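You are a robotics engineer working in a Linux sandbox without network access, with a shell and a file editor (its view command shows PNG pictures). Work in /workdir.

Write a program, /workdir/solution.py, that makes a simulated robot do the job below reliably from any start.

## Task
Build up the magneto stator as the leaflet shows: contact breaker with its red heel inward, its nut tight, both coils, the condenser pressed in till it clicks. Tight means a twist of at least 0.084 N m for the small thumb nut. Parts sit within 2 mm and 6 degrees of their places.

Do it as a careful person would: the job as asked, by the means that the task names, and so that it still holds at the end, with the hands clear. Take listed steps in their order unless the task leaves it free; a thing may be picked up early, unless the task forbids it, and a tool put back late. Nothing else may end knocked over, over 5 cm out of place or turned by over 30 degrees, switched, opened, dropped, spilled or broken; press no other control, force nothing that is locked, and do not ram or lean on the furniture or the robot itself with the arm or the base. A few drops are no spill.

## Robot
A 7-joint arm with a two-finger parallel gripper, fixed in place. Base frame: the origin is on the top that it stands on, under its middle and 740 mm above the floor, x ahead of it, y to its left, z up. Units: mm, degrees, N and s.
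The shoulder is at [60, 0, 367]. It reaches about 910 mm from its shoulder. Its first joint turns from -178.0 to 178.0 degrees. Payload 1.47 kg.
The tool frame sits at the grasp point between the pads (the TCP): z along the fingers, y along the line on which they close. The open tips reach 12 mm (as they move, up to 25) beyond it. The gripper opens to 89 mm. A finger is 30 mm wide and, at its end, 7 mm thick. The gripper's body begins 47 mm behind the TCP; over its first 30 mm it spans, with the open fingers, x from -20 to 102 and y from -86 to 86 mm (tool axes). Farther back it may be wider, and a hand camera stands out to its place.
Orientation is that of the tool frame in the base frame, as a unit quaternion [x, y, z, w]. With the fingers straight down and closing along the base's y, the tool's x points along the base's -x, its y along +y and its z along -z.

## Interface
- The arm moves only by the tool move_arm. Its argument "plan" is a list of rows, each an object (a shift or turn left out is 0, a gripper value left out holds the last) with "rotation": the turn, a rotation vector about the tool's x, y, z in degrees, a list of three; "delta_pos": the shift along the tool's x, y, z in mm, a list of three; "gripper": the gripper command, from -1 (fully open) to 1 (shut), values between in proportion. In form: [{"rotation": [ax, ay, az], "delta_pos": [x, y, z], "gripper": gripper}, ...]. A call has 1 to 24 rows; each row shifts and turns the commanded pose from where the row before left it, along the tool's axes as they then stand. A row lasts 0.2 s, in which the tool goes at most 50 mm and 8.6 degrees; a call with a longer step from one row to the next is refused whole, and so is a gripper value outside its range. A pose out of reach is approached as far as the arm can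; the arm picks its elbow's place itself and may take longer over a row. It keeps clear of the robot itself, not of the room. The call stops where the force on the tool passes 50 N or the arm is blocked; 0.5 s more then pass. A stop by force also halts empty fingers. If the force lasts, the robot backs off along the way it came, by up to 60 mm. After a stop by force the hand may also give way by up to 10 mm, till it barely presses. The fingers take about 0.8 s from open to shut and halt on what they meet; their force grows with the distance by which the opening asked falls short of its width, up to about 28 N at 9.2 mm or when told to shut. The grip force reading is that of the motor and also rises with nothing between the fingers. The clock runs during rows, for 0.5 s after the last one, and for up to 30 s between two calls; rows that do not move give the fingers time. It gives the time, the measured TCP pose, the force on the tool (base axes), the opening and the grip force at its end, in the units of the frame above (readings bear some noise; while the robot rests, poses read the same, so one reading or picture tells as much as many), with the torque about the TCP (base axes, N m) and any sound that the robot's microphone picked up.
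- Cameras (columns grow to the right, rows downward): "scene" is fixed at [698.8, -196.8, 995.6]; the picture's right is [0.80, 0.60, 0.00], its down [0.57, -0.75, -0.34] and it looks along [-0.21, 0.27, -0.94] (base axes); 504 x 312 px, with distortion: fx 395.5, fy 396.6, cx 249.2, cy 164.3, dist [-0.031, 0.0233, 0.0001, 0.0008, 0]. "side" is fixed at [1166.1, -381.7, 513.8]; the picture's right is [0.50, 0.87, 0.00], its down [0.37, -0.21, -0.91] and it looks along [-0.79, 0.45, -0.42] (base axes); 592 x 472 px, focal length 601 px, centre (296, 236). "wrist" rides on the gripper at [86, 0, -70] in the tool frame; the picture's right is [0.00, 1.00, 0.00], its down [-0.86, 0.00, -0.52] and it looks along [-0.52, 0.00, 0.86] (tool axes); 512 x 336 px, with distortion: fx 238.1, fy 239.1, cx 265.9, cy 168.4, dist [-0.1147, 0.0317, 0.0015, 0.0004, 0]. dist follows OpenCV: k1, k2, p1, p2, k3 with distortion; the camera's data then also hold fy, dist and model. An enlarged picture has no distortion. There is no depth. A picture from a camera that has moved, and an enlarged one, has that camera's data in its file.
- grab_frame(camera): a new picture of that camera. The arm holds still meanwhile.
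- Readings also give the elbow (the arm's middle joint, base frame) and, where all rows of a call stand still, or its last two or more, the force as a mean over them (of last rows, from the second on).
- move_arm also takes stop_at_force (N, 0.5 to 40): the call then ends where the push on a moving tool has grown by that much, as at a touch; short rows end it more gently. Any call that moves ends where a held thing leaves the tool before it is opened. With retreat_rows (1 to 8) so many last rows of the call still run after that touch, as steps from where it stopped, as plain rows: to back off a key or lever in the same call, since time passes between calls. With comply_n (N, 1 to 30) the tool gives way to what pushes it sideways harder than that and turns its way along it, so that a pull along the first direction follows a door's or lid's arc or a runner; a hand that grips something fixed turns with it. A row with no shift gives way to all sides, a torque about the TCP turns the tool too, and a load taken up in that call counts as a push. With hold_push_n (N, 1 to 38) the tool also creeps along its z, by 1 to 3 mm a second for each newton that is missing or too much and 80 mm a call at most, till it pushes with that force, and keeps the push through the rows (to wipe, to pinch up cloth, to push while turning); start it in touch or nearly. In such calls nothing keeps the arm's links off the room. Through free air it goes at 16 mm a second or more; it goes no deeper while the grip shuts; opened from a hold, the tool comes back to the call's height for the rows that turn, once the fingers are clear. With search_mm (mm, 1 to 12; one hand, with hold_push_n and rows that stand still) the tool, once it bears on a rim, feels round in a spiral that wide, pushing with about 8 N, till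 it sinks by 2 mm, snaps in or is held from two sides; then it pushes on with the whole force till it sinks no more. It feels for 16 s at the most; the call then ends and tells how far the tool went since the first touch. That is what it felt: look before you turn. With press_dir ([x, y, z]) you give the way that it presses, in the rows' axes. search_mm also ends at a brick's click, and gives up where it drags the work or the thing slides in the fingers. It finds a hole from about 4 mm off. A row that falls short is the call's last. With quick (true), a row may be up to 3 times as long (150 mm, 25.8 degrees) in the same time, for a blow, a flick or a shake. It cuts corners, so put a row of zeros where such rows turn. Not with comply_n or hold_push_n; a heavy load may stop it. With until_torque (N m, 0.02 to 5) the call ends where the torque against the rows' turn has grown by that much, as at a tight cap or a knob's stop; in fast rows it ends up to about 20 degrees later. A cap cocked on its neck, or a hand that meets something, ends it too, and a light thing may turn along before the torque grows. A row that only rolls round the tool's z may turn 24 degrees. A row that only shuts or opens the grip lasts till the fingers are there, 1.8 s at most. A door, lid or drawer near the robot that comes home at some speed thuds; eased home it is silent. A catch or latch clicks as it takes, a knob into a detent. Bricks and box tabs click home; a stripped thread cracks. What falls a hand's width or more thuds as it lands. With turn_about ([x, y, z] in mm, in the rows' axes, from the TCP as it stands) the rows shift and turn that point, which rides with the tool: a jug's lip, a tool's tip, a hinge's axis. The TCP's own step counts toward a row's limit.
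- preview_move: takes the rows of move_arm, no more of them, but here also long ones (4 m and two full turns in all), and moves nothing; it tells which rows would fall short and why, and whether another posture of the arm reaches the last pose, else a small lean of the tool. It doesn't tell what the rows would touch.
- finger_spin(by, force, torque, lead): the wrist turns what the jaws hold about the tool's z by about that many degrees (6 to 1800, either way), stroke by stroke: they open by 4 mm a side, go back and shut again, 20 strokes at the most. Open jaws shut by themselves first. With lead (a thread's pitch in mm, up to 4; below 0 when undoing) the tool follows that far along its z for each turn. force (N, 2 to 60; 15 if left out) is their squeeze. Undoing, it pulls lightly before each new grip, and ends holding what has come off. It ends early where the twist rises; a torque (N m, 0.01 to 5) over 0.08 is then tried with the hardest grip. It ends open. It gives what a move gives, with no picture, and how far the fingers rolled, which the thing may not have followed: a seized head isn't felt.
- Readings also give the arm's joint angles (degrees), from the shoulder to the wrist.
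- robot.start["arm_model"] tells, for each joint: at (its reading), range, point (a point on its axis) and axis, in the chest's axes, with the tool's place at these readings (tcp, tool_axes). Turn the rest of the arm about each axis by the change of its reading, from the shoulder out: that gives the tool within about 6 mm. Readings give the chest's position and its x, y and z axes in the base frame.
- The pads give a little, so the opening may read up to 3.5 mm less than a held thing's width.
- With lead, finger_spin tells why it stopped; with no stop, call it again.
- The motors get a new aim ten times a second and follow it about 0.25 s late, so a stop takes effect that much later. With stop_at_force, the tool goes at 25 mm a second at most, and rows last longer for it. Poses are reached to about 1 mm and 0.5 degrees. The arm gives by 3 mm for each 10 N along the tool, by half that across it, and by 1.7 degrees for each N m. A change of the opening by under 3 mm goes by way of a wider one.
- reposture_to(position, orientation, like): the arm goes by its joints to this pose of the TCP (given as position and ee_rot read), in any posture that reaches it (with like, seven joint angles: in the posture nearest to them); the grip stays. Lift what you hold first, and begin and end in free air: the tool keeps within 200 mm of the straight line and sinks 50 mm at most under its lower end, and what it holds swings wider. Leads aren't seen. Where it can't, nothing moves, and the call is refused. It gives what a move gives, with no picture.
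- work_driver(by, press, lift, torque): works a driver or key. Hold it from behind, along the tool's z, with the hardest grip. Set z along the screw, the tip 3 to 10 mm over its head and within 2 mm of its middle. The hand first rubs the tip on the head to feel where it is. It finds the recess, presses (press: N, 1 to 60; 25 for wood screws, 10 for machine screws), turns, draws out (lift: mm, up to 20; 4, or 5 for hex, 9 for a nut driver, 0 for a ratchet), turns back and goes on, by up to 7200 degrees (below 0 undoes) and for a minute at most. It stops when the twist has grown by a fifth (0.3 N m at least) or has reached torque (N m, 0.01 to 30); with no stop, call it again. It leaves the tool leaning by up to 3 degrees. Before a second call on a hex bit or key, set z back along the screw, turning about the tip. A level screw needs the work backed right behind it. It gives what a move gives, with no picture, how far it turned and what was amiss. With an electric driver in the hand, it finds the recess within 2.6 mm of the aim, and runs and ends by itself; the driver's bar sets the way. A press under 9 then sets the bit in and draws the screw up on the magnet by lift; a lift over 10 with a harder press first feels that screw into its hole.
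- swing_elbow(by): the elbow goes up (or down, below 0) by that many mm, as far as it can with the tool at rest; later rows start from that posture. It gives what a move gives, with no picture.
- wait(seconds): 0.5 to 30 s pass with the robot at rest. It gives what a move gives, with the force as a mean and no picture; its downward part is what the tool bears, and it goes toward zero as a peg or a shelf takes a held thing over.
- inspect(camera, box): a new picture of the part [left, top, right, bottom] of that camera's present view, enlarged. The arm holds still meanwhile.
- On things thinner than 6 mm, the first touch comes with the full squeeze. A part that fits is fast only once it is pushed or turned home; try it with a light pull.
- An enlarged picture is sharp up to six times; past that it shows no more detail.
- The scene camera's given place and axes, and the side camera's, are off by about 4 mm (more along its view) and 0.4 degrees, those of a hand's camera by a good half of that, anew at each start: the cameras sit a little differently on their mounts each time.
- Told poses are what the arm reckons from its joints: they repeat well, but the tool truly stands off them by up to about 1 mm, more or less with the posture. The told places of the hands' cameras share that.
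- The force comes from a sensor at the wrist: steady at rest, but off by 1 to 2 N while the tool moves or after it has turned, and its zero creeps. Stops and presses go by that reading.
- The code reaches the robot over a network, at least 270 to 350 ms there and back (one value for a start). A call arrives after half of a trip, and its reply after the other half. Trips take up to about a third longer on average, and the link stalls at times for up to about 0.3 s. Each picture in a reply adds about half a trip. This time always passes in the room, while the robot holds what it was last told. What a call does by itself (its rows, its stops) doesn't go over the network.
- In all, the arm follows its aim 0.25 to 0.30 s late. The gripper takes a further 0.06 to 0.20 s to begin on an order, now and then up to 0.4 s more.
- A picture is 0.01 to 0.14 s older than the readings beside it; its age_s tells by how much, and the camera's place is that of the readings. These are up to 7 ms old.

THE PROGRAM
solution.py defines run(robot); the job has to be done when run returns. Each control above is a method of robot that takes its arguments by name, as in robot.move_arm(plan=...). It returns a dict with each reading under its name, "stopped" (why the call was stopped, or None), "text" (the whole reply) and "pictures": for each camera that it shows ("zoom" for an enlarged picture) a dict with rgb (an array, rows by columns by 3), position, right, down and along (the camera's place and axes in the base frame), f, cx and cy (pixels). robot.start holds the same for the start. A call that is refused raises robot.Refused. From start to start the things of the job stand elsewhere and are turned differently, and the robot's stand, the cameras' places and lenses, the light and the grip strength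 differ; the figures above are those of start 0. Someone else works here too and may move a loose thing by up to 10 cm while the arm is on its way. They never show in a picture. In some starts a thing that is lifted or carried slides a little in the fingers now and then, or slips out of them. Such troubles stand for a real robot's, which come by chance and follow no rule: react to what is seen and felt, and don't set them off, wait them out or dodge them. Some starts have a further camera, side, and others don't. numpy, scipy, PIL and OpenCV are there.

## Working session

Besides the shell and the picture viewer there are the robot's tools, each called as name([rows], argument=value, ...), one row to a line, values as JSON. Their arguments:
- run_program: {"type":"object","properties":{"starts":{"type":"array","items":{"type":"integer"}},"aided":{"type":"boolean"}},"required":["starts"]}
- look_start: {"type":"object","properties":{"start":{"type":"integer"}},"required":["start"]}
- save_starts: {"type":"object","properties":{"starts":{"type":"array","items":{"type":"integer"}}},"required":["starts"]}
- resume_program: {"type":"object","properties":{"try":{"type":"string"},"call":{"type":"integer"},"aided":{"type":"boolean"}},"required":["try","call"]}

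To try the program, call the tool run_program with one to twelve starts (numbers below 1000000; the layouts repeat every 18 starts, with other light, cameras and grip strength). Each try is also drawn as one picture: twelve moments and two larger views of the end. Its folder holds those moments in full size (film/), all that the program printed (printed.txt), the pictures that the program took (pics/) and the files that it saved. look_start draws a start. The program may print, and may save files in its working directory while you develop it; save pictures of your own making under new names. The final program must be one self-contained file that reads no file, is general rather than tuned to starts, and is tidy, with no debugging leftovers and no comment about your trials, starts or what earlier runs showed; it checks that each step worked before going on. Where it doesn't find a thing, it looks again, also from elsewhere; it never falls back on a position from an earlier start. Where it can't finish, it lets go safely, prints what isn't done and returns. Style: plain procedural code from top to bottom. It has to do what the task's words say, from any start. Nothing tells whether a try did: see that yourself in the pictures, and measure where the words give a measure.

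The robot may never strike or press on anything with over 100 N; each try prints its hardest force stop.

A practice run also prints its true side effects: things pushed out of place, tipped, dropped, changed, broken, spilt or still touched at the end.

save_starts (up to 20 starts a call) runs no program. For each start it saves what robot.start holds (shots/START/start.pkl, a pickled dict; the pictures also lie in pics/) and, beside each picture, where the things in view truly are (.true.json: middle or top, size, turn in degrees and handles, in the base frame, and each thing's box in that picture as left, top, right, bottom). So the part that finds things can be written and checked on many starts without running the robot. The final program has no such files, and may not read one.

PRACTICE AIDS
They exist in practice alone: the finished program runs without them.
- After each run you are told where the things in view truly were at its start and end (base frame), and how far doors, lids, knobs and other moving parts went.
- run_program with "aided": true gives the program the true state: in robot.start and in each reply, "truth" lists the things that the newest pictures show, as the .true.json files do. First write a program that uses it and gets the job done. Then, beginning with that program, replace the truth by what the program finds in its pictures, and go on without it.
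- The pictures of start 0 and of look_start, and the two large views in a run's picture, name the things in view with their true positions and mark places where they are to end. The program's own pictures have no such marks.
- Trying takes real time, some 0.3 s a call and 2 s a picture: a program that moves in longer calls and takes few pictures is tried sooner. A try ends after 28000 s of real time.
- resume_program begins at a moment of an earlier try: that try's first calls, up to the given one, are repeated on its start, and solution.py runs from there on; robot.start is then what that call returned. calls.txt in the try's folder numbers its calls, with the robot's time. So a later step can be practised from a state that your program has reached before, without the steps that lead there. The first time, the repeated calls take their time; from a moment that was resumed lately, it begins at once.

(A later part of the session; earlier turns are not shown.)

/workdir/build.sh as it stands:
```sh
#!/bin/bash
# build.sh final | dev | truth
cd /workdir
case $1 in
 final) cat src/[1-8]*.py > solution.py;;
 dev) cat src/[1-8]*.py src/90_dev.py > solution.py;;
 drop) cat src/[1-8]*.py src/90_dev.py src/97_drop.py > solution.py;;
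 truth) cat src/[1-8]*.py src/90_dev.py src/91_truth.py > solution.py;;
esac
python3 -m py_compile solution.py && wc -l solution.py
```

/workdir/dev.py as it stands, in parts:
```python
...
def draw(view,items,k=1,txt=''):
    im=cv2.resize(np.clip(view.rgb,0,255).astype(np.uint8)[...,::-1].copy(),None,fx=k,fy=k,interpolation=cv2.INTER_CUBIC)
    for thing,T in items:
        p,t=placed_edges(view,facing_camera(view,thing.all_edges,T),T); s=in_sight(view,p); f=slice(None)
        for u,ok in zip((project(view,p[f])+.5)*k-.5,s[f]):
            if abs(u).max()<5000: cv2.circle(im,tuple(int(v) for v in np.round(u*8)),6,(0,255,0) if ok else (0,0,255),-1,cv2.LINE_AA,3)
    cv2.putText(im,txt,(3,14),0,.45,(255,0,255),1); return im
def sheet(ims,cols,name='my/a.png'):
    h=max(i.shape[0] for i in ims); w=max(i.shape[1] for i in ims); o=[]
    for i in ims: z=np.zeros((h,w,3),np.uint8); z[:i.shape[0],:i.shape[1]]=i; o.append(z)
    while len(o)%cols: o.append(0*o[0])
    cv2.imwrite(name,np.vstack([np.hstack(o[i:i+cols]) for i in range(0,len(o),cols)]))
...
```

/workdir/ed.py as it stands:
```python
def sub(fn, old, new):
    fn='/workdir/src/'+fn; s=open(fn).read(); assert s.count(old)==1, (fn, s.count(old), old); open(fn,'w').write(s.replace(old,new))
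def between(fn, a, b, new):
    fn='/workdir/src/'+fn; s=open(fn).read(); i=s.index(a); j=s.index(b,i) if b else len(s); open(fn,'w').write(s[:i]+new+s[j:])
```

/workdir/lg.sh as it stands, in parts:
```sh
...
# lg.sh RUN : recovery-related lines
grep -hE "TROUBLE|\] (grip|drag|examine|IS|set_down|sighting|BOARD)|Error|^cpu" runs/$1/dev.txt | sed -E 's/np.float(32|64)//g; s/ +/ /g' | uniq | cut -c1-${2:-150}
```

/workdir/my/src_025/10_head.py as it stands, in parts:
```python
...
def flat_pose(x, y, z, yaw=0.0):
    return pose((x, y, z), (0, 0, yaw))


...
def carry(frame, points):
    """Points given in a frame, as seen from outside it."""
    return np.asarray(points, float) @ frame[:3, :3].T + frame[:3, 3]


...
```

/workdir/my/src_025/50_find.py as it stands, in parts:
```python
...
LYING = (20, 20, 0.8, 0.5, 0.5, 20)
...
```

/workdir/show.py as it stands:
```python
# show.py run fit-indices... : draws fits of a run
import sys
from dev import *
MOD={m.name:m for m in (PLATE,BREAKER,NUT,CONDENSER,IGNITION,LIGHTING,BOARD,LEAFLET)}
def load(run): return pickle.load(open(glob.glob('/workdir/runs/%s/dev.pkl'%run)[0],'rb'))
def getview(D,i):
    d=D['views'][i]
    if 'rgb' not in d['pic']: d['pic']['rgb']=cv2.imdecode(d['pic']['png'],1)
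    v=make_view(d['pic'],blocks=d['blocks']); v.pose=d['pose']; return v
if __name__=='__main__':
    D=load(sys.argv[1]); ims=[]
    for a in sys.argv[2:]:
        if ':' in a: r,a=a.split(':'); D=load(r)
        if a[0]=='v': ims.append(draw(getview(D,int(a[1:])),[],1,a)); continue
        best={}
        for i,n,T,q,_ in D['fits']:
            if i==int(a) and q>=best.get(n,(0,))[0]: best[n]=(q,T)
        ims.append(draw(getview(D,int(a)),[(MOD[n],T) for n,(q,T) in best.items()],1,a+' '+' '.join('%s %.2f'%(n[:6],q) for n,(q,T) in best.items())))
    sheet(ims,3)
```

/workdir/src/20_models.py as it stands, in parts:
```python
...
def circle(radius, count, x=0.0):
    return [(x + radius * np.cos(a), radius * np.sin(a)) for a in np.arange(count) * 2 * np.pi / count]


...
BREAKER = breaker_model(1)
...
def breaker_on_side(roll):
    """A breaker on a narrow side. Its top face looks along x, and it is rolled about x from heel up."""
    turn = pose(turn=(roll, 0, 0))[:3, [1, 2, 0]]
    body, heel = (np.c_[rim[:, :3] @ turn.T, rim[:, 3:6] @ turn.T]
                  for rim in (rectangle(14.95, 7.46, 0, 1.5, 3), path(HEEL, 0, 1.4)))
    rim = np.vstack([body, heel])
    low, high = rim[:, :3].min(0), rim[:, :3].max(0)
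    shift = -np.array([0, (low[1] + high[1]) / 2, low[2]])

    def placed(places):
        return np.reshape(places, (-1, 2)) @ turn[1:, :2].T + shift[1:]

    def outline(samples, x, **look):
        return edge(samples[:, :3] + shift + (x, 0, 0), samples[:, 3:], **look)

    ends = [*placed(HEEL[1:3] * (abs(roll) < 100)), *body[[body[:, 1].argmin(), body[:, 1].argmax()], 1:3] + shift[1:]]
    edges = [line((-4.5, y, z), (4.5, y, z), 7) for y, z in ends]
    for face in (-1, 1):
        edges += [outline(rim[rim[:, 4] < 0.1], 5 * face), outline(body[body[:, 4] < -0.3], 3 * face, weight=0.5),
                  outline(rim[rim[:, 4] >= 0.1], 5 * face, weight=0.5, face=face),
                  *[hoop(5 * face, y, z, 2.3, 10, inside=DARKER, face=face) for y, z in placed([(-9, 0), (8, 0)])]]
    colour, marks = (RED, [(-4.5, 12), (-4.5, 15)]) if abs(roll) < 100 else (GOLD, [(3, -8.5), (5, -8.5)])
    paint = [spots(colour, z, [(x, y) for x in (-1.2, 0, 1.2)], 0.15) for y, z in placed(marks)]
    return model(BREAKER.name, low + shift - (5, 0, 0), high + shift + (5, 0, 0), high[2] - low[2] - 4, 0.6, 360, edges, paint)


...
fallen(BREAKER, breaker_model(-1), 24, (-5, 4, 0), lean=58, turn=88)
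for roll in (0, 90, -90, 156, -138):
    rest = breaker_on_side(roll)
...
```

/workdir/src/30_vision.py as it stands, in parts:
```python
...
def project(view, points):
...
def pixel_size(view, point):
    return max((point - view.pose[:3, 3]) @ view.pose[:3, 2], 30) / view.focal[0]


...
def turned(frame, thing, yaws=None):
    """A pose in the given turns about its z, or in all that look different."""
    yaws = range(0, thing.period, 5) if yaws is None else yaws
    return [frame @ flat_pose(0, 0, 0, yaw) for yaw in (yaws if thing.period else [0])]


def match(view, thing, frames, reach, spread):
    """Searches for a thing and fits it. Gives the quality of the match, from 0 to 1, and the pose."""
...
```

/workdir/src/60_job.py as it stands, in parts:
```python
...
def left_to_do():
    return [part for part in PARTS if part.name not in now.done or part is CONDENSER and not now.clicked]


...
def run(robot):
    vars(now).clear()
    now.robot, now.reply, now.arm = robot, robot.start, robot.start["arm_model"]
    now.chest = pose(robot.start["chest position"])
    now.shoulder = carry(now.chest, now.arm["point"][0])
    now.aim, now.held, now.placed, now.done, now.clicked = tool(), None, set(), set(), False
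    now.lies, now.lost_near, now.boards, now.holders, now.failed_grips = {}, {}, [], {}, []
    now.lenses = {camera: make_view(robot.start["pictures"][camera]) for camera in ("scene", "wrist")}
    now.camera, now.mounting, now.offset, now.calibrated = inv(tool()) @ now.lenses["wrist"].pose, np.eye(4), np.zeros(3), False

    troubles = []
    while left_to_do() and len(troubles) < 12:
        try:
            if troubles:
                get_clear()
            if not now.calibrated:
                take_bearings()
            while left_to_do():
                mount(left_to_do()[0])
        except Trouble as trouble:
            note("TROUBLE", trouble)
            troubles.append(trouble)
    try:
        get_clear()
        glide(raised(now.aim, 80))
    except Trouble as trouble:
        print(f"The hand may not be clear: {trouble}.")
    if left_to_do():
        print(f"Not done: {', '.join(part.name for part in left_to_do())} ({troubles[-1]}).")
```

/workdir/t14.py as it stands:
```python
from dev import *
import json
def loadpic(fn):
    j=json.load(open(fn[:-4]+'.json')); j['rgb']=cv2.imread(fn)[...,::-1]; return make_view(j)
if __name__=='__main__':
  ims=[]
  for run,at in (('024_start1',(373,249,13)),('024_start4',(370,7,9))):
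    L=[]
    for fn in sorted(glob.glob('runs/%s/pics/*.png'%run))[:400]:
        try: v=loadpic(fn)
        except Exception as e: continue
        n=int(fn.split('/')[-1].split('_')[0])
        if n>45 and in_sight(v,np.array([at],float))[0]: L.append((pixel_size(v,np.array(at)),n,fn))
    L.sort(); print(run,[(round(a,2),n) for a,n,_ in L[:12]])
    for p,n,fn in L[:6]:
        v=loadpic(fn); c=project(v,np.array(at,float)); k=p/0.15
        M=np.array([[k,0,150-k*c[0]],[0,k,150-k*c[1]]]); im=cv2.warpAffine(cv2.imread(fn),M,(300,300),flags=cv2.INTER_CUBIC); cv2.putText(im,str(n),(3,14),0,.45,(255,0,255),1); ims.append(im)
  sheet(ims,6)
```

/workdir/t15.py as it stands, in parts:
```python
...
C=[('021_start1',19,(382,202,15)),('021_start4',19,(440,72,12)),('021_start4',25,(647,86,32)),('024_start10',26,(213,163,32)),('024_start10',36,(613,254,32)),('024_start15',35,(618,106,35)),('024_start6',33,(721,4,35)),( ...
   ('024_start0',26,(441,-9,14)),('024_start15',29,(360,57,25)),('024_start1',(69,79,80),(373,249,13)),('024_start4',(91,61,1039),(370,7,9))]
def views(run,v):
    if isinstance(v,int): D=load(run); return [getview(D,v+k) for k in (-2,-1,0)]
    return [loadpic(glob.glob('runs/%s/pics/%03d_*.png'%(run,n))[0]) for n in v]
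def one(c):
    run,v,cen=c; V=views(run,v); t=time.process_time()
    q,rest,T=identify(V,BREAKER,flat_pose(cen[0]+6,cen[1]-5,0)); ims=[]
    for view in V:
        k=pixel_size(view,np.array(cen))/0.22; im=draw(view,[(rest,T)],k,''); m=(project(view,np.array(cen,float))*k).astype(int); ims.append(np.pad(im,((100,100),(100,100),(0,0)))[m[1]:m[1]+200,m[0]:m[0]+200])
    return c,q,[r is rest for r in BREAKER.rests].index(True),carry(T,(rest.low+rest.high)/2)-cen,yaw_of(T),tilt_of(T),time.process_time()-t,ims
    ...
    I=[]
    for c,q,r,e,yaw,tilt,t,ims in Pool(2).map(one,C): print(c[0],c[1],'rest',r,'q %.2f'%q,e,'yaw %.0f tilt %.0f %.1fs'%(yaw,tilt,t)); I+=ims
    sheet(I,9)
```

View /workdir/my/a.png

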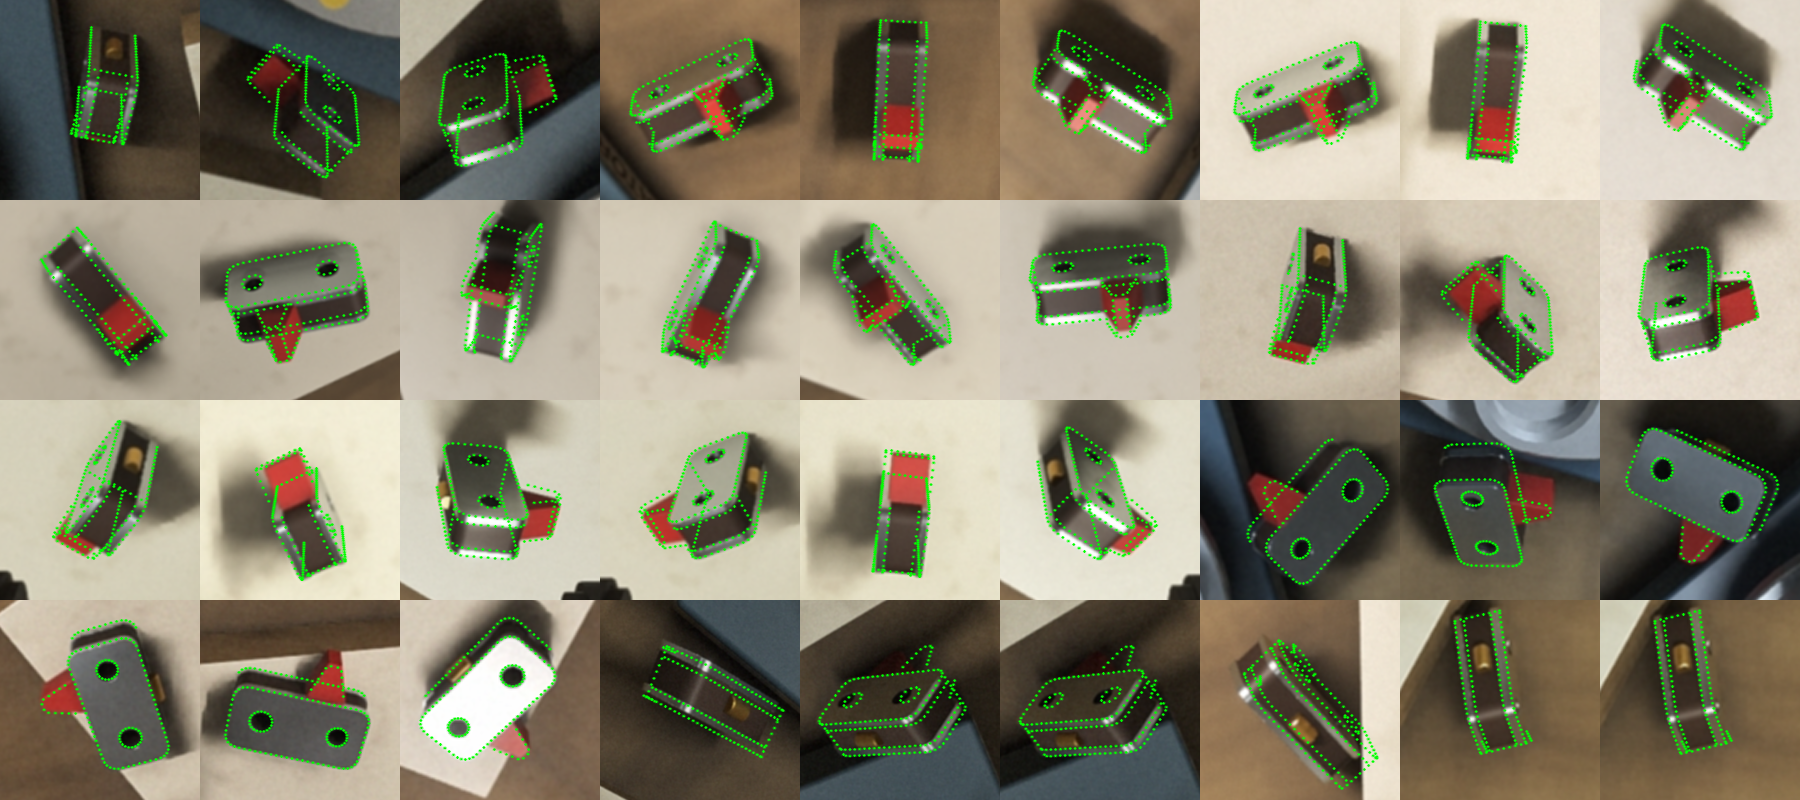

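```bash
cd /workdir && sed -i 's/for roll in (0, 90, -90, 156, -138):/for roll in (0, 90, -90, -156, 138):/' src/20_models.py && sed -i 's/Pool(2).map(one,C)/Pool(2).map(one,C[-2:])/; s/sheet(I,9)/sheet(I,6)/; s#/0.22;#/0.15;#; s/(100,100),(100,100)/(150,150),(150,150)/; s/+200,m\[0\]:m\[0\]+200/+300,m[0]:m[0]+300/' t15.py && python3 t15.py -v | sed -E 's/np.float(32|64)//g'
```

```text
[ -5.   -14.95   0.  ] [ 5.   14.95 23.36] 256 29.9
[ -5.   -11.68   0.  ] [ 5.   11.68 29.9 ] 236 23.360000000000007
[ -5.   -11.68   0.  ] [ 5.   11.68 29.9 ] 236 23.360000000000003
[ -5.   -15.63   0.  ] [ 5.   15.63 24.85] 254 31.26154054831258
[ -5.   -14.78   0.  ] [ 5.   14.78 29.63] 254 29.553619415170992
    [(0, 0.24), (0, 0.25), (0, 0.24), (0, 0.25), (1, 0.25), (1, 0.23), (1, 0.22), (1, 0.21), (2, 0.39), (2, 0.37), (2, 0.4), (2, 0.37), (3, 0.35), (3, 0.28), (3, 0.36), (3, 0.28), (4, 0.34), (4, 0.31), (4, 0.31), (4, 0.31), (5, 0.56), (5, 0.41), (5, 0.56), (5, 0.42), (6, 0.57), (6, 0.41), (6, 0.57), (6, 0.41)]
024_start1 (69, 79, 80) rest 6 q 0.67 [ 1.43 -2.75  1.7 ] yaw -162 tilt 0 6.7s
024_start4 (91, 61, 1039) rest 6 q 0.57 [-1.78  1.83  5.81] yaw 21 tilt 0 6.2s
```

View /workdir/my/a.png

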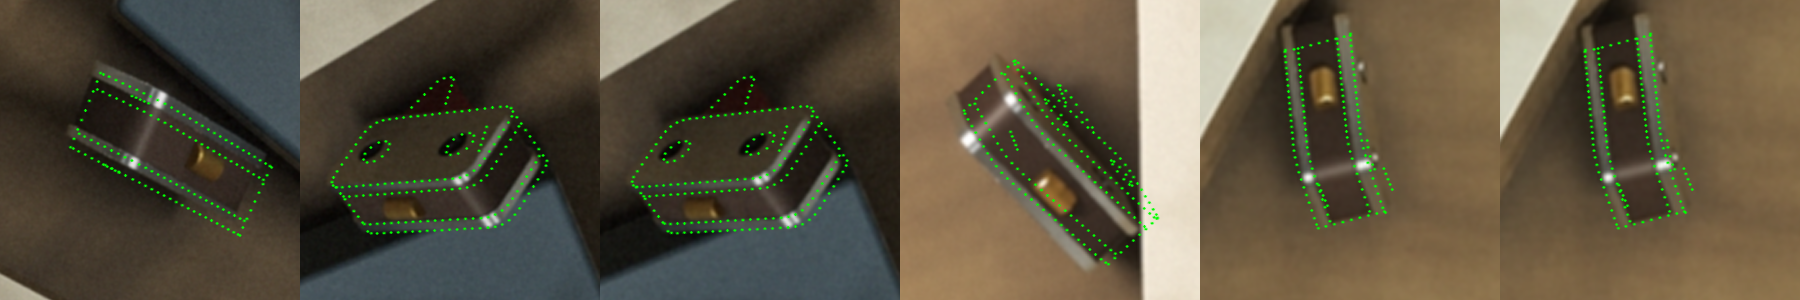

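```bash
cd /workdir && cat > t16.py <<'E'
from t15 import *
I=[]
for run,v,cen in C[-2:]:
    for view in views(run,v)[:2]:
        R=[match(view,r,turned(flat_pose(*cen[:2],0),r),20,LYING) for r in BREAKER.rests]; print(np.array([q for q,_ in R]))
        for k in (5,6):
            q,T=R[k]; rest=BREAKER.rests[k]; s=pixel_size(view,np.array(cen))/0.15; im=draw(view,[(rest,T)],s,''); 
            for p in project(view,carry(T,rest.paint[:,:3])): cv2.circle(im,tuple(((p+.5)*s).astype(int)),1,(255,0,255),-1)
            m=(project(view,np.array(cen,float))*s).astype(int); I.append(np.pad(im,((150,150),(150,150),(0,0)))[m[1]:m[1]+300,m[0]:m[0]+300])
sheet(I,4)
E
python3 t16.py
```

```text
[0.29 0.22 0.42 0.43 0.44 0.55 0.66]
[0.27 0.25 0.4  0.44 0.44 0.35 0.55]
[0.16 0.12 0.42 0.24 0.2  0.48 0.47]
[0.27 0.26 0.32 0.3  0.29 0.54 0.58]
```

View /workdir/my/a.png

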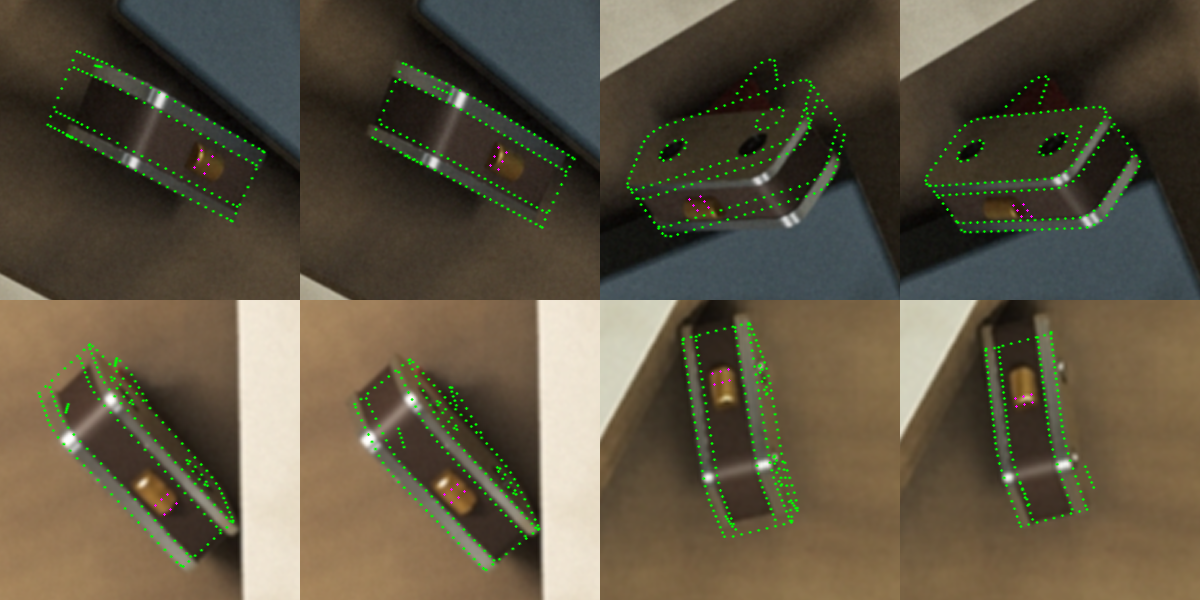

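```bash
cd /workdir && python3 - <<'E'
from ed import *
sub('20_models.py','[(3, -8.5), (5, -8.5)]','[(0.3, -8.5), (2.3, -8.5)]')
sub('60_job.py','while left_to_do() and len(troubles) < 12:','while left_to_do() and len(troubles) < 16 and all(troubles.count(trouble) < 4 for trouble in troubles):')
sub('60_job.py','troubles.append(trouble)','troubles.append(str(trouble))')
E
./build.sh dev
```

```text
1549 solution.py
```

run_program(starts=[54,55,56,57,58,59,60,61,62,63,64,65])

```text
start 54: the program ran to its end; ended at 772 s after 347 calls; force stops 0; side effects: none; picture: runs/025_start54/film.png
truly, at the start (base frame, mm): stator plate middle [507.0, -23.0, 26.0], turned 74.0 degrees; ignition coil middle [183.0, 130.0, 30.0], turned 158.0 degrees; lighting coil middle [748.0, 148.0, 30.0], turned 160.0 degrees; contact breaker middle [296.0, 50.0, 32.0], turned 9.0 degrees; small thumb nut middle [295.0, 123.0, 31.0], turned 1.0 degrees; condenser middle [646.0, 71.0, 34.0], turned 173.0 degrees
truly, at the end (base frame, mm): stator plate middle [508.0, -24.0, 26.0], turned 73.0 degrees; ignition coil middle [500.0, -51.0, 42.0], turned -107.0 degrees; lighting coil middle [516.0, 3.0, 42.0], turned 73.0 degrees; contact breaker middle [533.0, -31.0, 36.0], turned 71.0 degrees; small thumb nut middle [540.0, -25.0, 51.0], turned -87.0 degrees; condenser middle [476.0, -14.0, 45.0], turned -54.0 degrees; stator fittings board middle [719.0, 107.0, 10.0], turned -13.0 degrees; stator parts board middle [261.0, 82.0, 14.0], turned 2.0 degrees; stator leaflet middle [435.0, 336.0, 133.0], turned 2.0 degrees

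start 55: the program ran to its end; ended at 1608 s after 952 calls; force stops 0; side effects: none; picture: runs/025_start55/film.png
truly, at the start (base frame, mm): stator plate middle [453.0, 218.0, 26.0], turned 8.0 degrees; ignition coil middle [193.0, 194.0, 30.0], turned 67.0 degrees; lighting coil middle [709.0, 238.0, 30.0], turned 12.0 degrees; contact breaker middle [287.0, 218.0, 32.0], turned 25.0 degrees; small thumb nut middle [267.0, 287.0, 31.0], turned 17.0 degrees; condenser middle [692.0, 321.0, 34.0], turned -23.0 degrees; stator fittings board middle [690.0, 257.0, 10.0], turned 5.0 degrees; stator parts board middle [245.0, 239.0, 14.0], turned 17.0 degrees
truly, at the end (base frame, mm): stator plate middle [454.0, 216.0, 26.0], turned 9.0 degrees; ignition coil middle [124.0, 123.0, 10.0], turned -87.0 degrees; lighting coil middle [709.0, 238.0, 30.0], turned 12.0 degrees; contact breaker middle [458.0, 190.0, 36.0], turned 8.0 degrees; small thumb nut middle [467.0, 187.0, 51.0], turned -81.0 degrees; condenser middle [449.0, 249.0, 45.0], turned -28.0 degrees; stator leaflet middle [533.0, 512.0, 133.0], turned -10.0 degrees; stator parts board middle [245.0, 239.0, 14.0], turned 17.0 degrees
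Not done: ignition coil, lighting coil (the ignition coil is not to be seen).

start 56: the program ran to its end; ended at 763 s after 327 calls; force stops 0; side effects: none; picture: runs/025_start56/film.png
truly, at the start (base frame, mm): stator plate middle [452.0, 175.0, 26.0], turned 112.0 degrees; ignition coil middle [153.0, 247.0, 30.0], turned 113.0 degrees; lighting coil middle [711.0, 306.0, 30.0], turned -3.0 degrees; contact breaker middle [242.0, 213.0, 32.0], turned 2.0 degrees; small thumb nut middle [250.0, 285.0, 31.0], turned -6.0 degrees; condenser middle [671.0, 225.0, 34.0], turned 1.0 degrees; stator leaflet middle [505.0, 516.0, 133.0], turned -9.0 degrees; stator parts board middle [211.0, 249.0, 14.0], turned -6.0 degrees
truly, at the end (base frame, mm): stator plate middle [452.0, 175.0, 26.0], turned 112.0 degrees; ignition coil middle [463.0, 149.0, 42.0], turned -68.0 degrees; lighting coil middle [442.0, 201.0, 42.0], turned 112.0 degrees; contact breaker middle [477.0, 185.0, 36.0], turned 110.0 degrees; small thumb nut middle [478.0, 194.0, 51.0], turned 126.0 degrees; condenser middle [422.0, 163.0, 45.0], turned 158.0 degrees; stator parts board middle [211.0, 249.0, 14.0], turned -6.0 degrees; stator fittings board middle [676.0, 260.0, 10.0], turned -3.0 degrees; stator leaflet middle [505.0, 516.0, 133.0], turned -9.0 degrees

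start 57: the program ran to its end; ended at 759 s after 327 calls; force stops 0; side effects: none; picture: runs/025_start57/film.png
truly, at the start (base frame, mm): stator plate middle [510.0, 131.0, 26.0], turned 58.0 degrees; ignition coil middle [215.0, 234.0, 30.0], turned -36.0 degrees; lighting coil middle [785.0, 259.0, 30.0], turned 80.0 degrees; contact breaker middle [303.0, 150.0, 32.0], turned -6.0 degrees; small thumb nut middle [321.0, 220.0, 31.0], turned -14.0 degrees; condenser middle [732.0, 157.0, 34.0], turned -19.0 degrees; stator leaflet middle [400.0, 437.0, 133.0], turned 2.0 degrees; stator parts board middle [277.0, 190.0, 14.0], turned -14.0 degrees
truly, at the end (base frame, mm): stator plate middle [510.0, 131.0, 26.0], turned 58.0 degrees; ignition coil middle [495.0, 107.0, 42.0], turned -122.0 degrees; lighting coil middle [525.0, 155.0, 42.0], turned 58.0 degrees; contact breaker middle [533.0, 116.0, 36.0], turned 55.0 degrees; small thumb nut middle [541.0, 121.0, 51.0], turned 123.0 degrees; condenser middle [482.0, 148.0, 45.0], turned 39.0 degrees; stator fittings board middle [751.0, 198.0, 10.0], turned -10.0 degrees; stator parts board middle [277.0, 190.0, 14.0], turned -14.0 degrees; stator leaflet middle [400.0, 437.0, 133.0], turned 2.0 degrees

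start 58: the program ran to its end; ended at 713 s after 330 calls; force stops 0; side effects: none; picture: runs/025_start58/film.png
truly, at the start (base frame, mm): stator plate middle [517.0, 103.0, 26.0], turned -76.0 degrees; ignition coil middle [269.0, 117.0, 30.0], turned 148.0 degrees; lighting coil middle [722.0, 91.0, 30.0], turned -5.0 degrees; contact breaker middle [297.0, 44.0, 32.0], turned -12.0 degrees; small thumb nut middle [322.0, 112.0, 31.0], turned -20.0 degrees; condenser middle [628.0, 18.0, 34.0], turned 131.0 degrees; stator parts board middle [276.0, 87.0, 14.0], turned -20.0 degrees
truly, at the end (base frame, mm): stator plate middle [516.0, 102.0, 26.0], turned -76.0 degrees; ignition coil middle [510.0, 130.0, 42.0], turned 104.0 degrees; lighting coil middle [524.0, 75.0, 42.0], turned -75.0 degrees; contact breaker middle [491.0, 96.0, 36.0], turned -77.0 degrees; small thumb nut middle [488.0, 87.0, 51.0], turned -48.0 degrees; condenser middle [548.0, 111.0, 45.0], turned 130.0 degrees; stator fittings board middle [708.0, 90.0, 10.0], turned 3.0 degrees; stator leaflet middle [431.0, 327.0, 133.0], turned 0.0 degrees; stator parts board middle [276.0, 87.0, 14.0], turned -20.0 degrees

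start 59: the program ran to its end; ended at 850 s after 394 calls; force stops 0; side effects: none; picture: runs/025_start59/film.png
truly, at the start (base frame, mm): stator plate middle [510.0, 107.0, 26.0], turned 12.0 degrees; ignition coil middle [250.0, 197.0, 30.0], turned -169.0 degrees; lighting coil middle [772.0, 112.0, 30.0], turned 53.0 degrees; contact breaker middle [320.0, 135.0, 32.0], turned 15.0 degrees; small thumb nut middle [311.0, 207.0, 31.0], turned 7.0 degrees; condenser middle [703.0, 209.0, 34.0], turned -18.0 degrees; stator parts board middle [281.0, 163.0, 14.0], turned 8.0 degrees; stator fittings board middle [710.0, 146.0, 10.0], turned -5.0 degrees
truly, at the end (base frame, mm): stator plate middle [510.0, 106.0, 26.0], turned 12.0 degrees; ignition coil middle [483.0, 100.0, 42.0], turned -168.0 degrees; lighting coil middle [538.0, 112.0, 42.0], turned 12.0 degrees; contact breaker middle [516.0, 80.0, 36.0], turned 11.0 degrees; small thumb nut middle [525.0, 77.0, 51.0], turned -53.0 degrees; condenser middle [503.0, 138.0, 45.0], turned 54.0 degrees; stator fittings board middle [710.0, 146.0, 10.0], turned -5.0 degrees; stator leaflet middle [645.0, 384.0, 133.0], turned 8.0 degrees; stator parts board middle [281.0, 163.0, 14.0], turned 8.0 degrees

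start 60: the program ran to its end; ended at 564 s after 284 calls; force stops 0; side effects: none; picture: runs/025_start60/film.png
truly, at the start (base frame, mm): stator plate middle [516.0, 74.0, 26.0], turned -169.0 degrees; ignition coil middle [272.0, 79.0, 30.0], turned 17.0 degrees; lighting coil middle [688.0, 115.0, 30.0], turned -107.0 degrees; contact breaker middle [322.0, 13.0, 32.0], turned -4.0 degrees; small thumb nut middle [338.0, 84.0, 31.0], turned -12.0 degrees; condenser middle [638.0, -20.0, 34.0], turned 80.0 degrees; stator parts board middle [295.0, 52.0, 14.0], turned -12.0 degrees; stator leaflet middle [531.0, 307.0, 133.0], turned 10.0 degrees
truly, at the end (base frame, mm): stator plate middle [515.0, 74.0, 26.0], turned -169.0 degrees; ignition coil middle [543.0, 79.0, 42.0], turned 11.0 degrees; lighting coil middle [488.0, 68.0, 42.0], turned -169.0 degrees; contact breaker middle [510.0, 100.0, 36.0], turned -169.0 degrees; small thumb nut middle [501.0, 103.0, 51.0], turned 149.0 degrees; condenser middle [522.0, 42.0, 45.0], turned -58.0 degrees; stator leaflet middle [531.0, 307.0, 133.0], turned 10.0 degrees; stator parts board middle [295.0, 52.0, 14.0], turned -12.0 degrees; stator fittings board middle [725.0, 49.0, 10.0], turned -6.0 degrees

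start 61: the program ran to its end; ended at 777 s after 339 calls; force stops 0; side effects: none; picture: runs/025_start61/film.png
truly, at the start (base frame, mm): stator plate middle [192.0, 439.0, 26.0], turned -93.0 degrees; ignition coil middle [254.0, 711.0, 30.0], turned -37.0 degrees; lighting coil middle [295.0, 159.0, 30.0], turned 176.0 degrees; contact breaker middle [190.0, 644.0, 32.0], turned -110.0 degrees; small thumb nut middle [254.0, 609.0, 31.0], turned -118.0 degrees; condenser middle [236.0, 136.0, 34.0], turned -78.0 degrees; stator parts board middle [234.0, 659.0, 14.0], turned -118.0 degrees
truly, at the end (base frame, mm): stator plate middle [193.0, 439.0, 26.0], turned -93.0 degrees; ignition coil middle [194.0, 467.0, 42.0], turned 87.0 degrees; lighting coil middle [191.0, 411.0, 42.0], turned -93.0 degrees; contact breaker middle [166.0, 440.0, 36.0], turned -95.0 degrees; small thumb nut middle [161.0, 432.0, 51.0], turned 49.0 degrees; condenser middle [225.0, 437.0, 45.0], turned -82.0 degrees; stator fittings board middle [248.0, 205.0, 10.0], turned -104.0 degrees; stator parts board middle [234.0, 659.0, 14.0], turned -118.0 degrees; stator leaflet middle [502.0, 330.0, 133.0], turned -88.0 degrees

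start 62: the program ran to its end; ended at 630 s after 318 calls; force stops 0; side effects: none; picture: runs/025_start62/film.png
truly, at the start (base frame, mm): stator plate middle [212.0, 444.0, 26.0], turned 30.0 degrees; ignition coil middle [13.0, 267.0, 30.0], turned 8.0 degrees; lighting coil middle [444.0, 590.0, 30.0], turned 171.0 degrees; contact breaker middle [141.0, 280.0, 32.0], turned 49.0 degrees; small thumb nut middle [94.0, 335.0, 31.0], turned 41.0 degrees; condenser middle [423.0, 677.0, 34.0], turned 117.0 degrees; stator leaflet middle [72.0, 595.0, 133.0], turned 49.0 degrees; stator parts board middle [94.0, 282.0, 14.0], turned 41.0 degrees
truly, at the end (base frame, mm): stator plate middle [212.0, 444.0, 26.0], turned 30.0 degrees; ignition coil middle [188.0, 430.0, 42.0], turned -150.0 degrees; lighting coil middle [236.0, 458.0, 42.0], turned 30.0 degrees; contact breaker middle [226.0, 421.0, 36.0], turned 29.0 degrees; small thumb nut middle [235.0, 421.0, 51.0], turned -170.0 degrees; condenser middle [196.0, 472.0, 45.0], turned 73.0 degrees; stator leaflet middle [72.0, 595.0, 133.0], turned 49.0 degrees; stator fittings board middle [380.0, 599.0, 10.0], turned 46.0 degrees; stator parts board middle [94.0, 282.0, 14.0], turned 41.0 degrees

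start 63: the program ran to its end; ended at 784 s after 341 calls; force stops 0; side effects: none; picture: runs/025_start63/film.png
truly, at the start (base frame, mm): stator plate middle [508.0, 132.0, 26.0], turned -170.0 degrees; ignition coil middle [235.0, 140.0, 30.0], turned -55.0 degrees; lighting coil middle [786.0, 61.0, 30.0], turned -86.0 degrees; contact breaker middle [312.0, 86.0, 32.0], turned 4.0 degrees; small thumb nut middle [317.0, 158.0, 31.0], turned -4.0 degrees; condenser middle [669.0, 164.0, 34.0], turned 10.0 degrees; stator parts board middle [280.0, 120.0, 14.0], turned -4.0 degrees; stator fittings board middle [736.0, 102.0, 10.0], turned -8.0 degrees; stator leaflet middle [456.0, 359.0, 133.0], turned 3.0 degrees
truly, at the end (base frame, mm): stator plate middle [508.0, 132.0, 26.0], turned -170.0 degrees; ignition coil middle [536.0, 137.0, 42.0], turned 10.0 degrees; lighting coil middle [480.0, 127.0, 42.0], turned -170.0 degrees; contact breaker middle [504.0, 158.0, 36.0], turned -172.0 degrees; small thumb nut middle [495.0, 161.0, 51.0], turned -39.0 degrees; condenser middle [514.0, 99.0, 45.0], turned -100.0 degrees; stator leaflet middle [456.0, 359.0, 133.0], turned 3.0 degrees; stator parts board middle [280.0, 120.0, 14.0], turned -4.0 degrees; stator fittings board middle [736.0, 102.0, 10.0], turned -8.0 degrees

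start 64: the program ran to its end; ended at 697 s after 361 calls; force stops 0; side effects: none; picture: runs/025_start64/film.png
truly, at the start (base frame, mm): stator plate middle [463.0, 107.0, 26.0], turned -16.0 degrees; ignition coil middle [211.0, 280.0, 30.0], turned 80.0 degrees; lighting coil middle [666.0, 173.0, 30.0], turned -83.0 degrees; contact breaker middle [288.0, 170.0, 32.0], turned 0.0 degrees; small thumb nut middle [299.0, 242.0, 31.0], turned -8.0 degrees; condenser middle [765.0, 169.0, 34.0], turned 37.0 degrees; stator leaflet middle [398.0, 427.0, 133.0], turned 2.0 degrees; stator parts board middle [259.0, 207.0, 14.0], turned -8.0 degrees
truly, at the end (base frame, mm): stator plate middle [463.0, 107.0, 26.0], turned -16.0 degrees; ignition coil middle [436.0, 115.0, 42.0], turned 164.0 degrees; lighting coil middle [490.0, 99.0, 42.0], turned -16.0 degrees; contact breaker middle [456.0, 81.0, 36.0], turned -17.0 degrees; small thumb nut middle [462.0, 75.0, 51.0], turned 104.0 degrees; condenser middle [472.0, 138.0, 45.0], turned 6.0 degrees; stator fittings board middle [679.0, 219.0, 10.0], turned 1.0 degrees; stator parts board middle [259.0, 207.0, 14.0], turned -8.0 degrees; stator leaflet middle [398.0, 427.0, 133.0], turned 2.0 degrees

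start 65: the program ran to its end; ended at 612 s after 327 calls; force stops 0; side effects: none; picture: runs/025_start65/film.png
truly, at the start (base frame, mm): stator plate middle [517.0, 153.0, 26.0], turned -6.0 degrees; ignition coil middle [217.0, 240.0, 30.0], turned -177.0 degrees; lighting coil middle [724.0, 247.0, 30.0], turned 97.0 degrees; contact breaker middle [289.0, 147.0, 32.0], turned -1.0 degrees; small thumb nut middle [301.0, 218.0, 31.0], turned -9.0 degrees; condenser middle [683.0, 156.0, 34.0], turned -116.0 degrees; stator parts board middle [260.0, 184.0, 14.0], turned -9.0 degrees
truly, at the end (base frame, mm): stator plate middle [569.0, 73.0, 26.0], turned -5.0 degrees; ignition coil middle [542.0, 76.0, 42.0], turned 175.0 degrees; lighting coil middle [597.0, 71.0, 42.0], turned -5.0 degrees; contact breaker middle [567.0, 47.0, 36.0], turned -6.0 degrees; small thumb nut middle [574.0, 42.0, 51.0], turned 124.0 degrees; condenser middle [572.0, 106.0, 45.0], turned -91.0 degrees; stator fittings board middle [745.0, 198.0, 10.0], turned 6.0 degrees; stator leaflet middle [452.0, 427.0, 133.0], turned -6.0 degrees; stator parts board middle [260.0, 184.0, 14.0], turned -9.0 degrees
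```

```bash
cd /workdir; for s in 54 55 56 57 58 59 60 61 62 63 64 65; do echo "$s: $(grep -hE 'TROUBLE|\] tight|^cpu' runs/025_start$s/dev.txt | sed -E 's/\[v[0-9]+\] //; s/\[[-0-9., ]+\]//' | tr '\n' ';' | cut -c1-330)"; done; grep -n "grip ignition" runs/025_start55/dev.txt | head -3
```

```text
54: tight 0.12 16 ;cpu 20.3 wall 1023;
55: TROUBLE the thumb nut has slipped out of the fingers;tight 0.15 7 ;TROUBLE the ignition coil sits badly in the fingers;TROUBLE the ignition coil has slipped out of the fingers;TROUBLE the ignition coil is not to be seen;TROUBLE the ignition coil is not to be seen;TROUBLE the ignition coil is not to be seen;TROUBLE the ignition c
56: tight 0.12 16 ;cpu 16.5 wall 992;
57: tight 0.12 16 ;cpu 16.6 wall 988;
58: tight 0.14 16 ;cpu 16.1 wall 956;
59: tight 0.13 16 ;TROUBLE the ignition coil sits badly in the fingers;cpu 24.4 wall 1075;
60: tight 0.15 8 ;cpu 18.0 wall 743;
61: tight 0.10 16 ;cpu 18.8 wall 1021;
62: tight 0.15 8 ;cpu 23.7 wall 789;
63: tight 0.13 16 ;cpu 20.7 wall 1002;
64: tight 0.15 10 ;TROUBLE the lighting coil sits badly in the fingers;cpu 26.5 wall 894;
65: TROUBLE the plate has moved;tight 0.15 7 ;cpu 27.3 wall 773;
401:[v89] grip ignition coil 9.45 (4, True, 0, 32, array([ 71.,  12.,   0., 167.,  76.,   4.,  18.]))
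406:[v91] grip ignition coil 9.54 (4, True, 0, 32, array([ 69.,  12.,   0., 166.,  70.,   4.,  22.]))
411:[v93] grip ignition coil 9.53 (4, True, 0, 32, array([ 68.,  12.,   0., 166.,  70.,   4.,  22.]))
```

View /workdir/runs/025_start55/film.png

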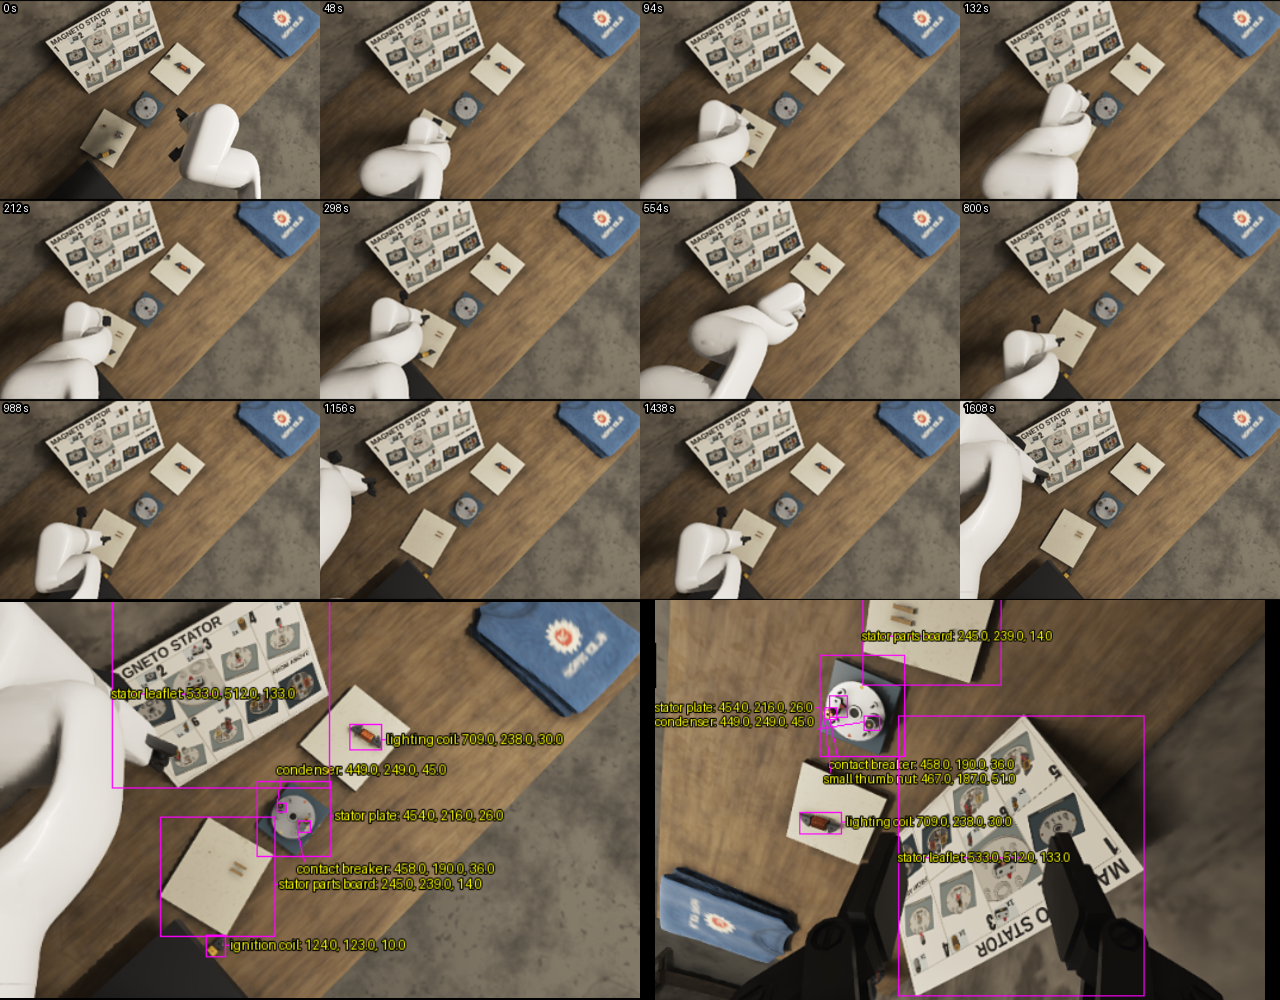

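```bash
cd /workdir && sed -n 399,440p runs/025_start55/dev.txt | cut -c1-230; for s in 59 64; do echo == $s; grep -B7 -A4 "TROUBLE" runs/025_start$s/dev.txt | cut -c1-170; done
```

```text
[v89] height condenser 0.81 [-0.12 -0.18 -0.41 -0.04 -0.94  0.01] [0.81, 0.81, 0.37]
  > move_a3 t756 p[440.4, 246.8, 112.7] F[-0.1, 0.2, -0.2] Tz0.0 op59.6/0  
[v89] grip ignition coil 9.45 (4, True, 0, 32, array([ 71.,  12.,   0., 167.,  76.,   4.,  18.]))
  > repost t758 p[188.0, 183.8, 109.1] F[0.2, -0.6, 0.3] Tz-0.01 op59.6/0  
  > wait t759 p[188.4, 184.2, 109.0] F[0.5, -0.4, 0.2] Tz0.0 op59.6/0  
[v90] spot ignition coil 25 0.74 [192.04 192.21  19.79  -0.19   0.05 156.99]
[v91] spot ignition coil 3 0.73 [191.98 192.13  19.83  -0.23   0.02 156.86]
[v91] grip ignition coil 9.54 (4, True, 0, 32, array([ 69.,  12.,   0., 166.,  70.,   4.,  22.]))
  > repost t762 p[197.1, 189.7, 110.0] F[0.3, -0.6, 0.2] Tz0.0 op59.6/0  
  > wait t763 p[196.9, 189.7, 109.9] F[0.3, -0.6, 0.2] Tz0.0 op59.6/0  
[v92] spot ignition coil 25 0.76 [192.25 192.37  19.59  -0.11   0.05 157.03]
[v93] spot ignition coil 3 0.73 [192.21 192.34  19.65  -0.17   0.01 156.93]
[v93] grip ignition coil 9.53 (4, True, 0, 32, array([ 68.,  12.,   0., 166.,  70.,   4.,  22.]))
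  > move_a3 t766 p[196.9, 189.7, 109.9] F[0.3, -0.6, 0.3] Tz0.0 op31.5/0  
  > move_a1 t768 p[197.6, 190.5, 109.9] F[0.3, -0.5, 0.3] Tz0.0 op31.5/0  
  > move_a12 t771 p[193.4, 191.9, 50.2] F[0.3, 0.2, 0.1] Tz0.0 op31.5/0  
  > move_a3 t773 p[193.5, 191.9, 50.4] F[0.1, -0.3, 1.1] Tz0.02 op20.0/28  
[v94] held ignition coil 0.79 [-0.44  0.12 -0.11  0.41  0.26  0.06]
  > move_a5 t775 p[197.7, 189.6, 109.7] F[0.3, 0.3, 0.1] Tz0.01 op20.0/1  
[v95] held ignition coil 0.14 [ 0.1   0.5   0.23  0.09 -0.46  0.12]
[v95] TROUBLE the ignition coil sits badly in the fingers
[v95] TROUBLE the ignition coil has slipped out of the fingers
  > move_a3 t779 p[197.6, 189.7, 109.2] F[0.1, 0.0, 0.1] Tz0.0 op29.9/0  
  > move_a1 t780 p[198.0, 188.7, 114.7] F[0.0, 0.2, 0.1] Tz-0.01 op29.9/0  
[v97] TRUTH []
  > move_a3 t783 p[198.1, 188.7, 114.6] F[0.1, 0.2, 0.0] Tz-0.01 op60.0/0  
  > repost t786 p[221.5, 229.0, 219.8] F[-0.2, 0.2, -0.2] Tz0.01 op60.0/0  
  > wait t787 p[221.5, 229.0, 219.5] F[-0.2, 0.1, -0.1] Tz0.0 op60.0/0  
[v99] sighting wrist 2 0.53 0.46 [131.31 135.92  10.     0.     0.   100.  ]
[v100] sighting wrist 2 0.30 0.46 [192.51 150.32  10.     0.     0.   105.  ]
  > repost t794 p[185.6, 250.1, 124.7] F[-0.2, 0.2, 0.0] Tz0.01 op60.0/0  
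  > wait t796 p[185.6, 250.2, 124.8] F[-0.2, 0.4, -0.1] Tz0.01 op60.0/0  
  > repost t800 p[185.4, 250.7, 125.3] F[-0.3, 0.3, -0.1] Tz0.01 op60.0/0  
  > wait t801 p[185.4, 250.6, 125.2] F[-0.2, 0.2, -0.1] Tz0.02 op60.0/0  
  > repost t805 p[185.5, 250.5, 125.0] F[-1.0, 0.2, -0.5] Tz0.13 op60.0/0  
  > wait t806 p[185.5, 250.5, 125.0] F[-1.0, 0.1, -0.6] Tz0.13 op60.0/0  
[v103] identify ignition coil [(0, 0.41), (0, 0.29), (0, 0.41), (0, 0.29), (1, 0.32), (1, 0.32), (1, 0.31), (1, 0.31), (2, 0.11), (2, 0.11), (2, 0.13), (2, 0.12)]
[v103] examine ignition coil 0 0.41 [124.36 128.1    0.04   0.     0.     2.53]
  > repost t815 p[221.8, 228.6, 220.0] F[-0.2, 0.2, 0.0] Tz0.0 op60.0/0  
  > wait t816 p[221.6, 228.6, 219.8] F[-0.2, 0.3, -0.1] Tz0.0 op60.0/0  
[v105] sighting scene 2 0.33 0.45 [181.71 138.32  10.     0.     0.   100.  ]
  > repost t822 p[221.5, 228.6, 220.0] F[-1.0, 0.1, -0.5] Tz0.12 op60.0/0  
== 59
[v53] ST 7.50 [0.05 0.25 7.59] [0.2 0.3 0.1] [0.25 0.64 0.  ] True
  > move_a2 t669 p[485.9, 102.0, 69.5] F[-0.1, 0.3, -0.8] Tz-0.01 op20.2/24  
[v53] ST 5.50 [-0.05  0.35  5.79] [0.  0.6 0. ] [0.25 0.64 0.  ] True
  > move_a2 t671 p[485.9, 101.9, 67.7] F[0.0, 0.4, -0.9] Tz0.0 op20.2/24  
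[v53] ST 3.50 [-0.05  0.25  3.99] [ 0.1  0.7 -0.1] [0.26 0.73 0.  ] True
  > move_a1 t672 p[485.9, 101.9, 67.7] F[0.1, 0.3, -0.8] Tz0.0 op20.2/24  
[v54] held ignition coil 0.45 [ 0.05  0.36 -0.11 -0.17  0.3   0.11]
[v54] TROUBLE the ignition coil sits badly in the fingers
  > move_a5 t674 p[484.9, 105.5, 115.3] F[0.0, 0.0, -1.1] Tz0.0 op20.2/24  
[v54] set_down ignition coil 0 6.03 [644.82 112.79  20.     0.     0.   -95.12] [ 11.93  48.52   0.    93.32  -5.38  39.77 111.41]
  > repost t676 p[646.6, 117.5, 109.3] F[-0.4, 0.0, -1.2] Tz-0.01 op20.2/23  
  > wait t678 p[646.5, 117.9, 110.0] F[-0.4, 0.0, -1.2] Tz0.0 op20.2/23  
== 64
[v62] ST 7.50 [-0.4  -0.26  7.85] [ 0.1  0.  -0.2] [-0.05 -0.57  0.  ] True
  > move_a2 t587 p[486.9, 99.5, 67.6] F[-0.2, -0.3, -0.8] Tz0.0 op20.0/28  
[v62] ST 5.50 [-0.7  -0.16  5.65] [-0.3 -0.3  0.2] [-0.05 -0.57  0.  ] True
  > move_a2 t588 p[487.1, 99.8, 65.5] F[0.1, 0.1, -0.8] Tz0.0 op20.0/28  
[v62] ST 3.50 [-0.5   0.14  3.55] [0.  0.1 0.2] [-0.05 -0.57  0.  ] True
  > move_a1 t589 p[487.0, 99.8, 65.5] F[0.1, 0.1, -0.8] Tz0.0 op20.0/28  
[v63] held lighting coil 0.48 [-0.04  0.22 -0.45  0.11  0.41  0.01]
[v63] TROUBLE the lighting coil sits badly in the fingers
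  > move_a5 t592 p[487.4, 99.8, 115.1] F[0.1, 0.2, -1.0] Tz-0.01 op20.0/27  
[v63] set_down lighting coil 0 5.86 [614.27 177.17  20.     0.    -0.    90.72] [ 17.77  45.73   0.    99.45  -0.37  34.77 -72.42]
  > repost t593 p[614.2, 176.5, 108.0] F[0.1, -0.4, -1.2] Tz0.01 op20.0/28  
  > wait t594 p[614.1, 177.5, 108.6] F[0.4, -0.2, -1.1] Tz0.0 op20.0/28  
```

```bash
cd /workdir && python3 show.py 025_start55 94 95 v96 v97 v101 v102 025_start59:54 025_start64:63 025_start64:62
```

```text
(no output)
```

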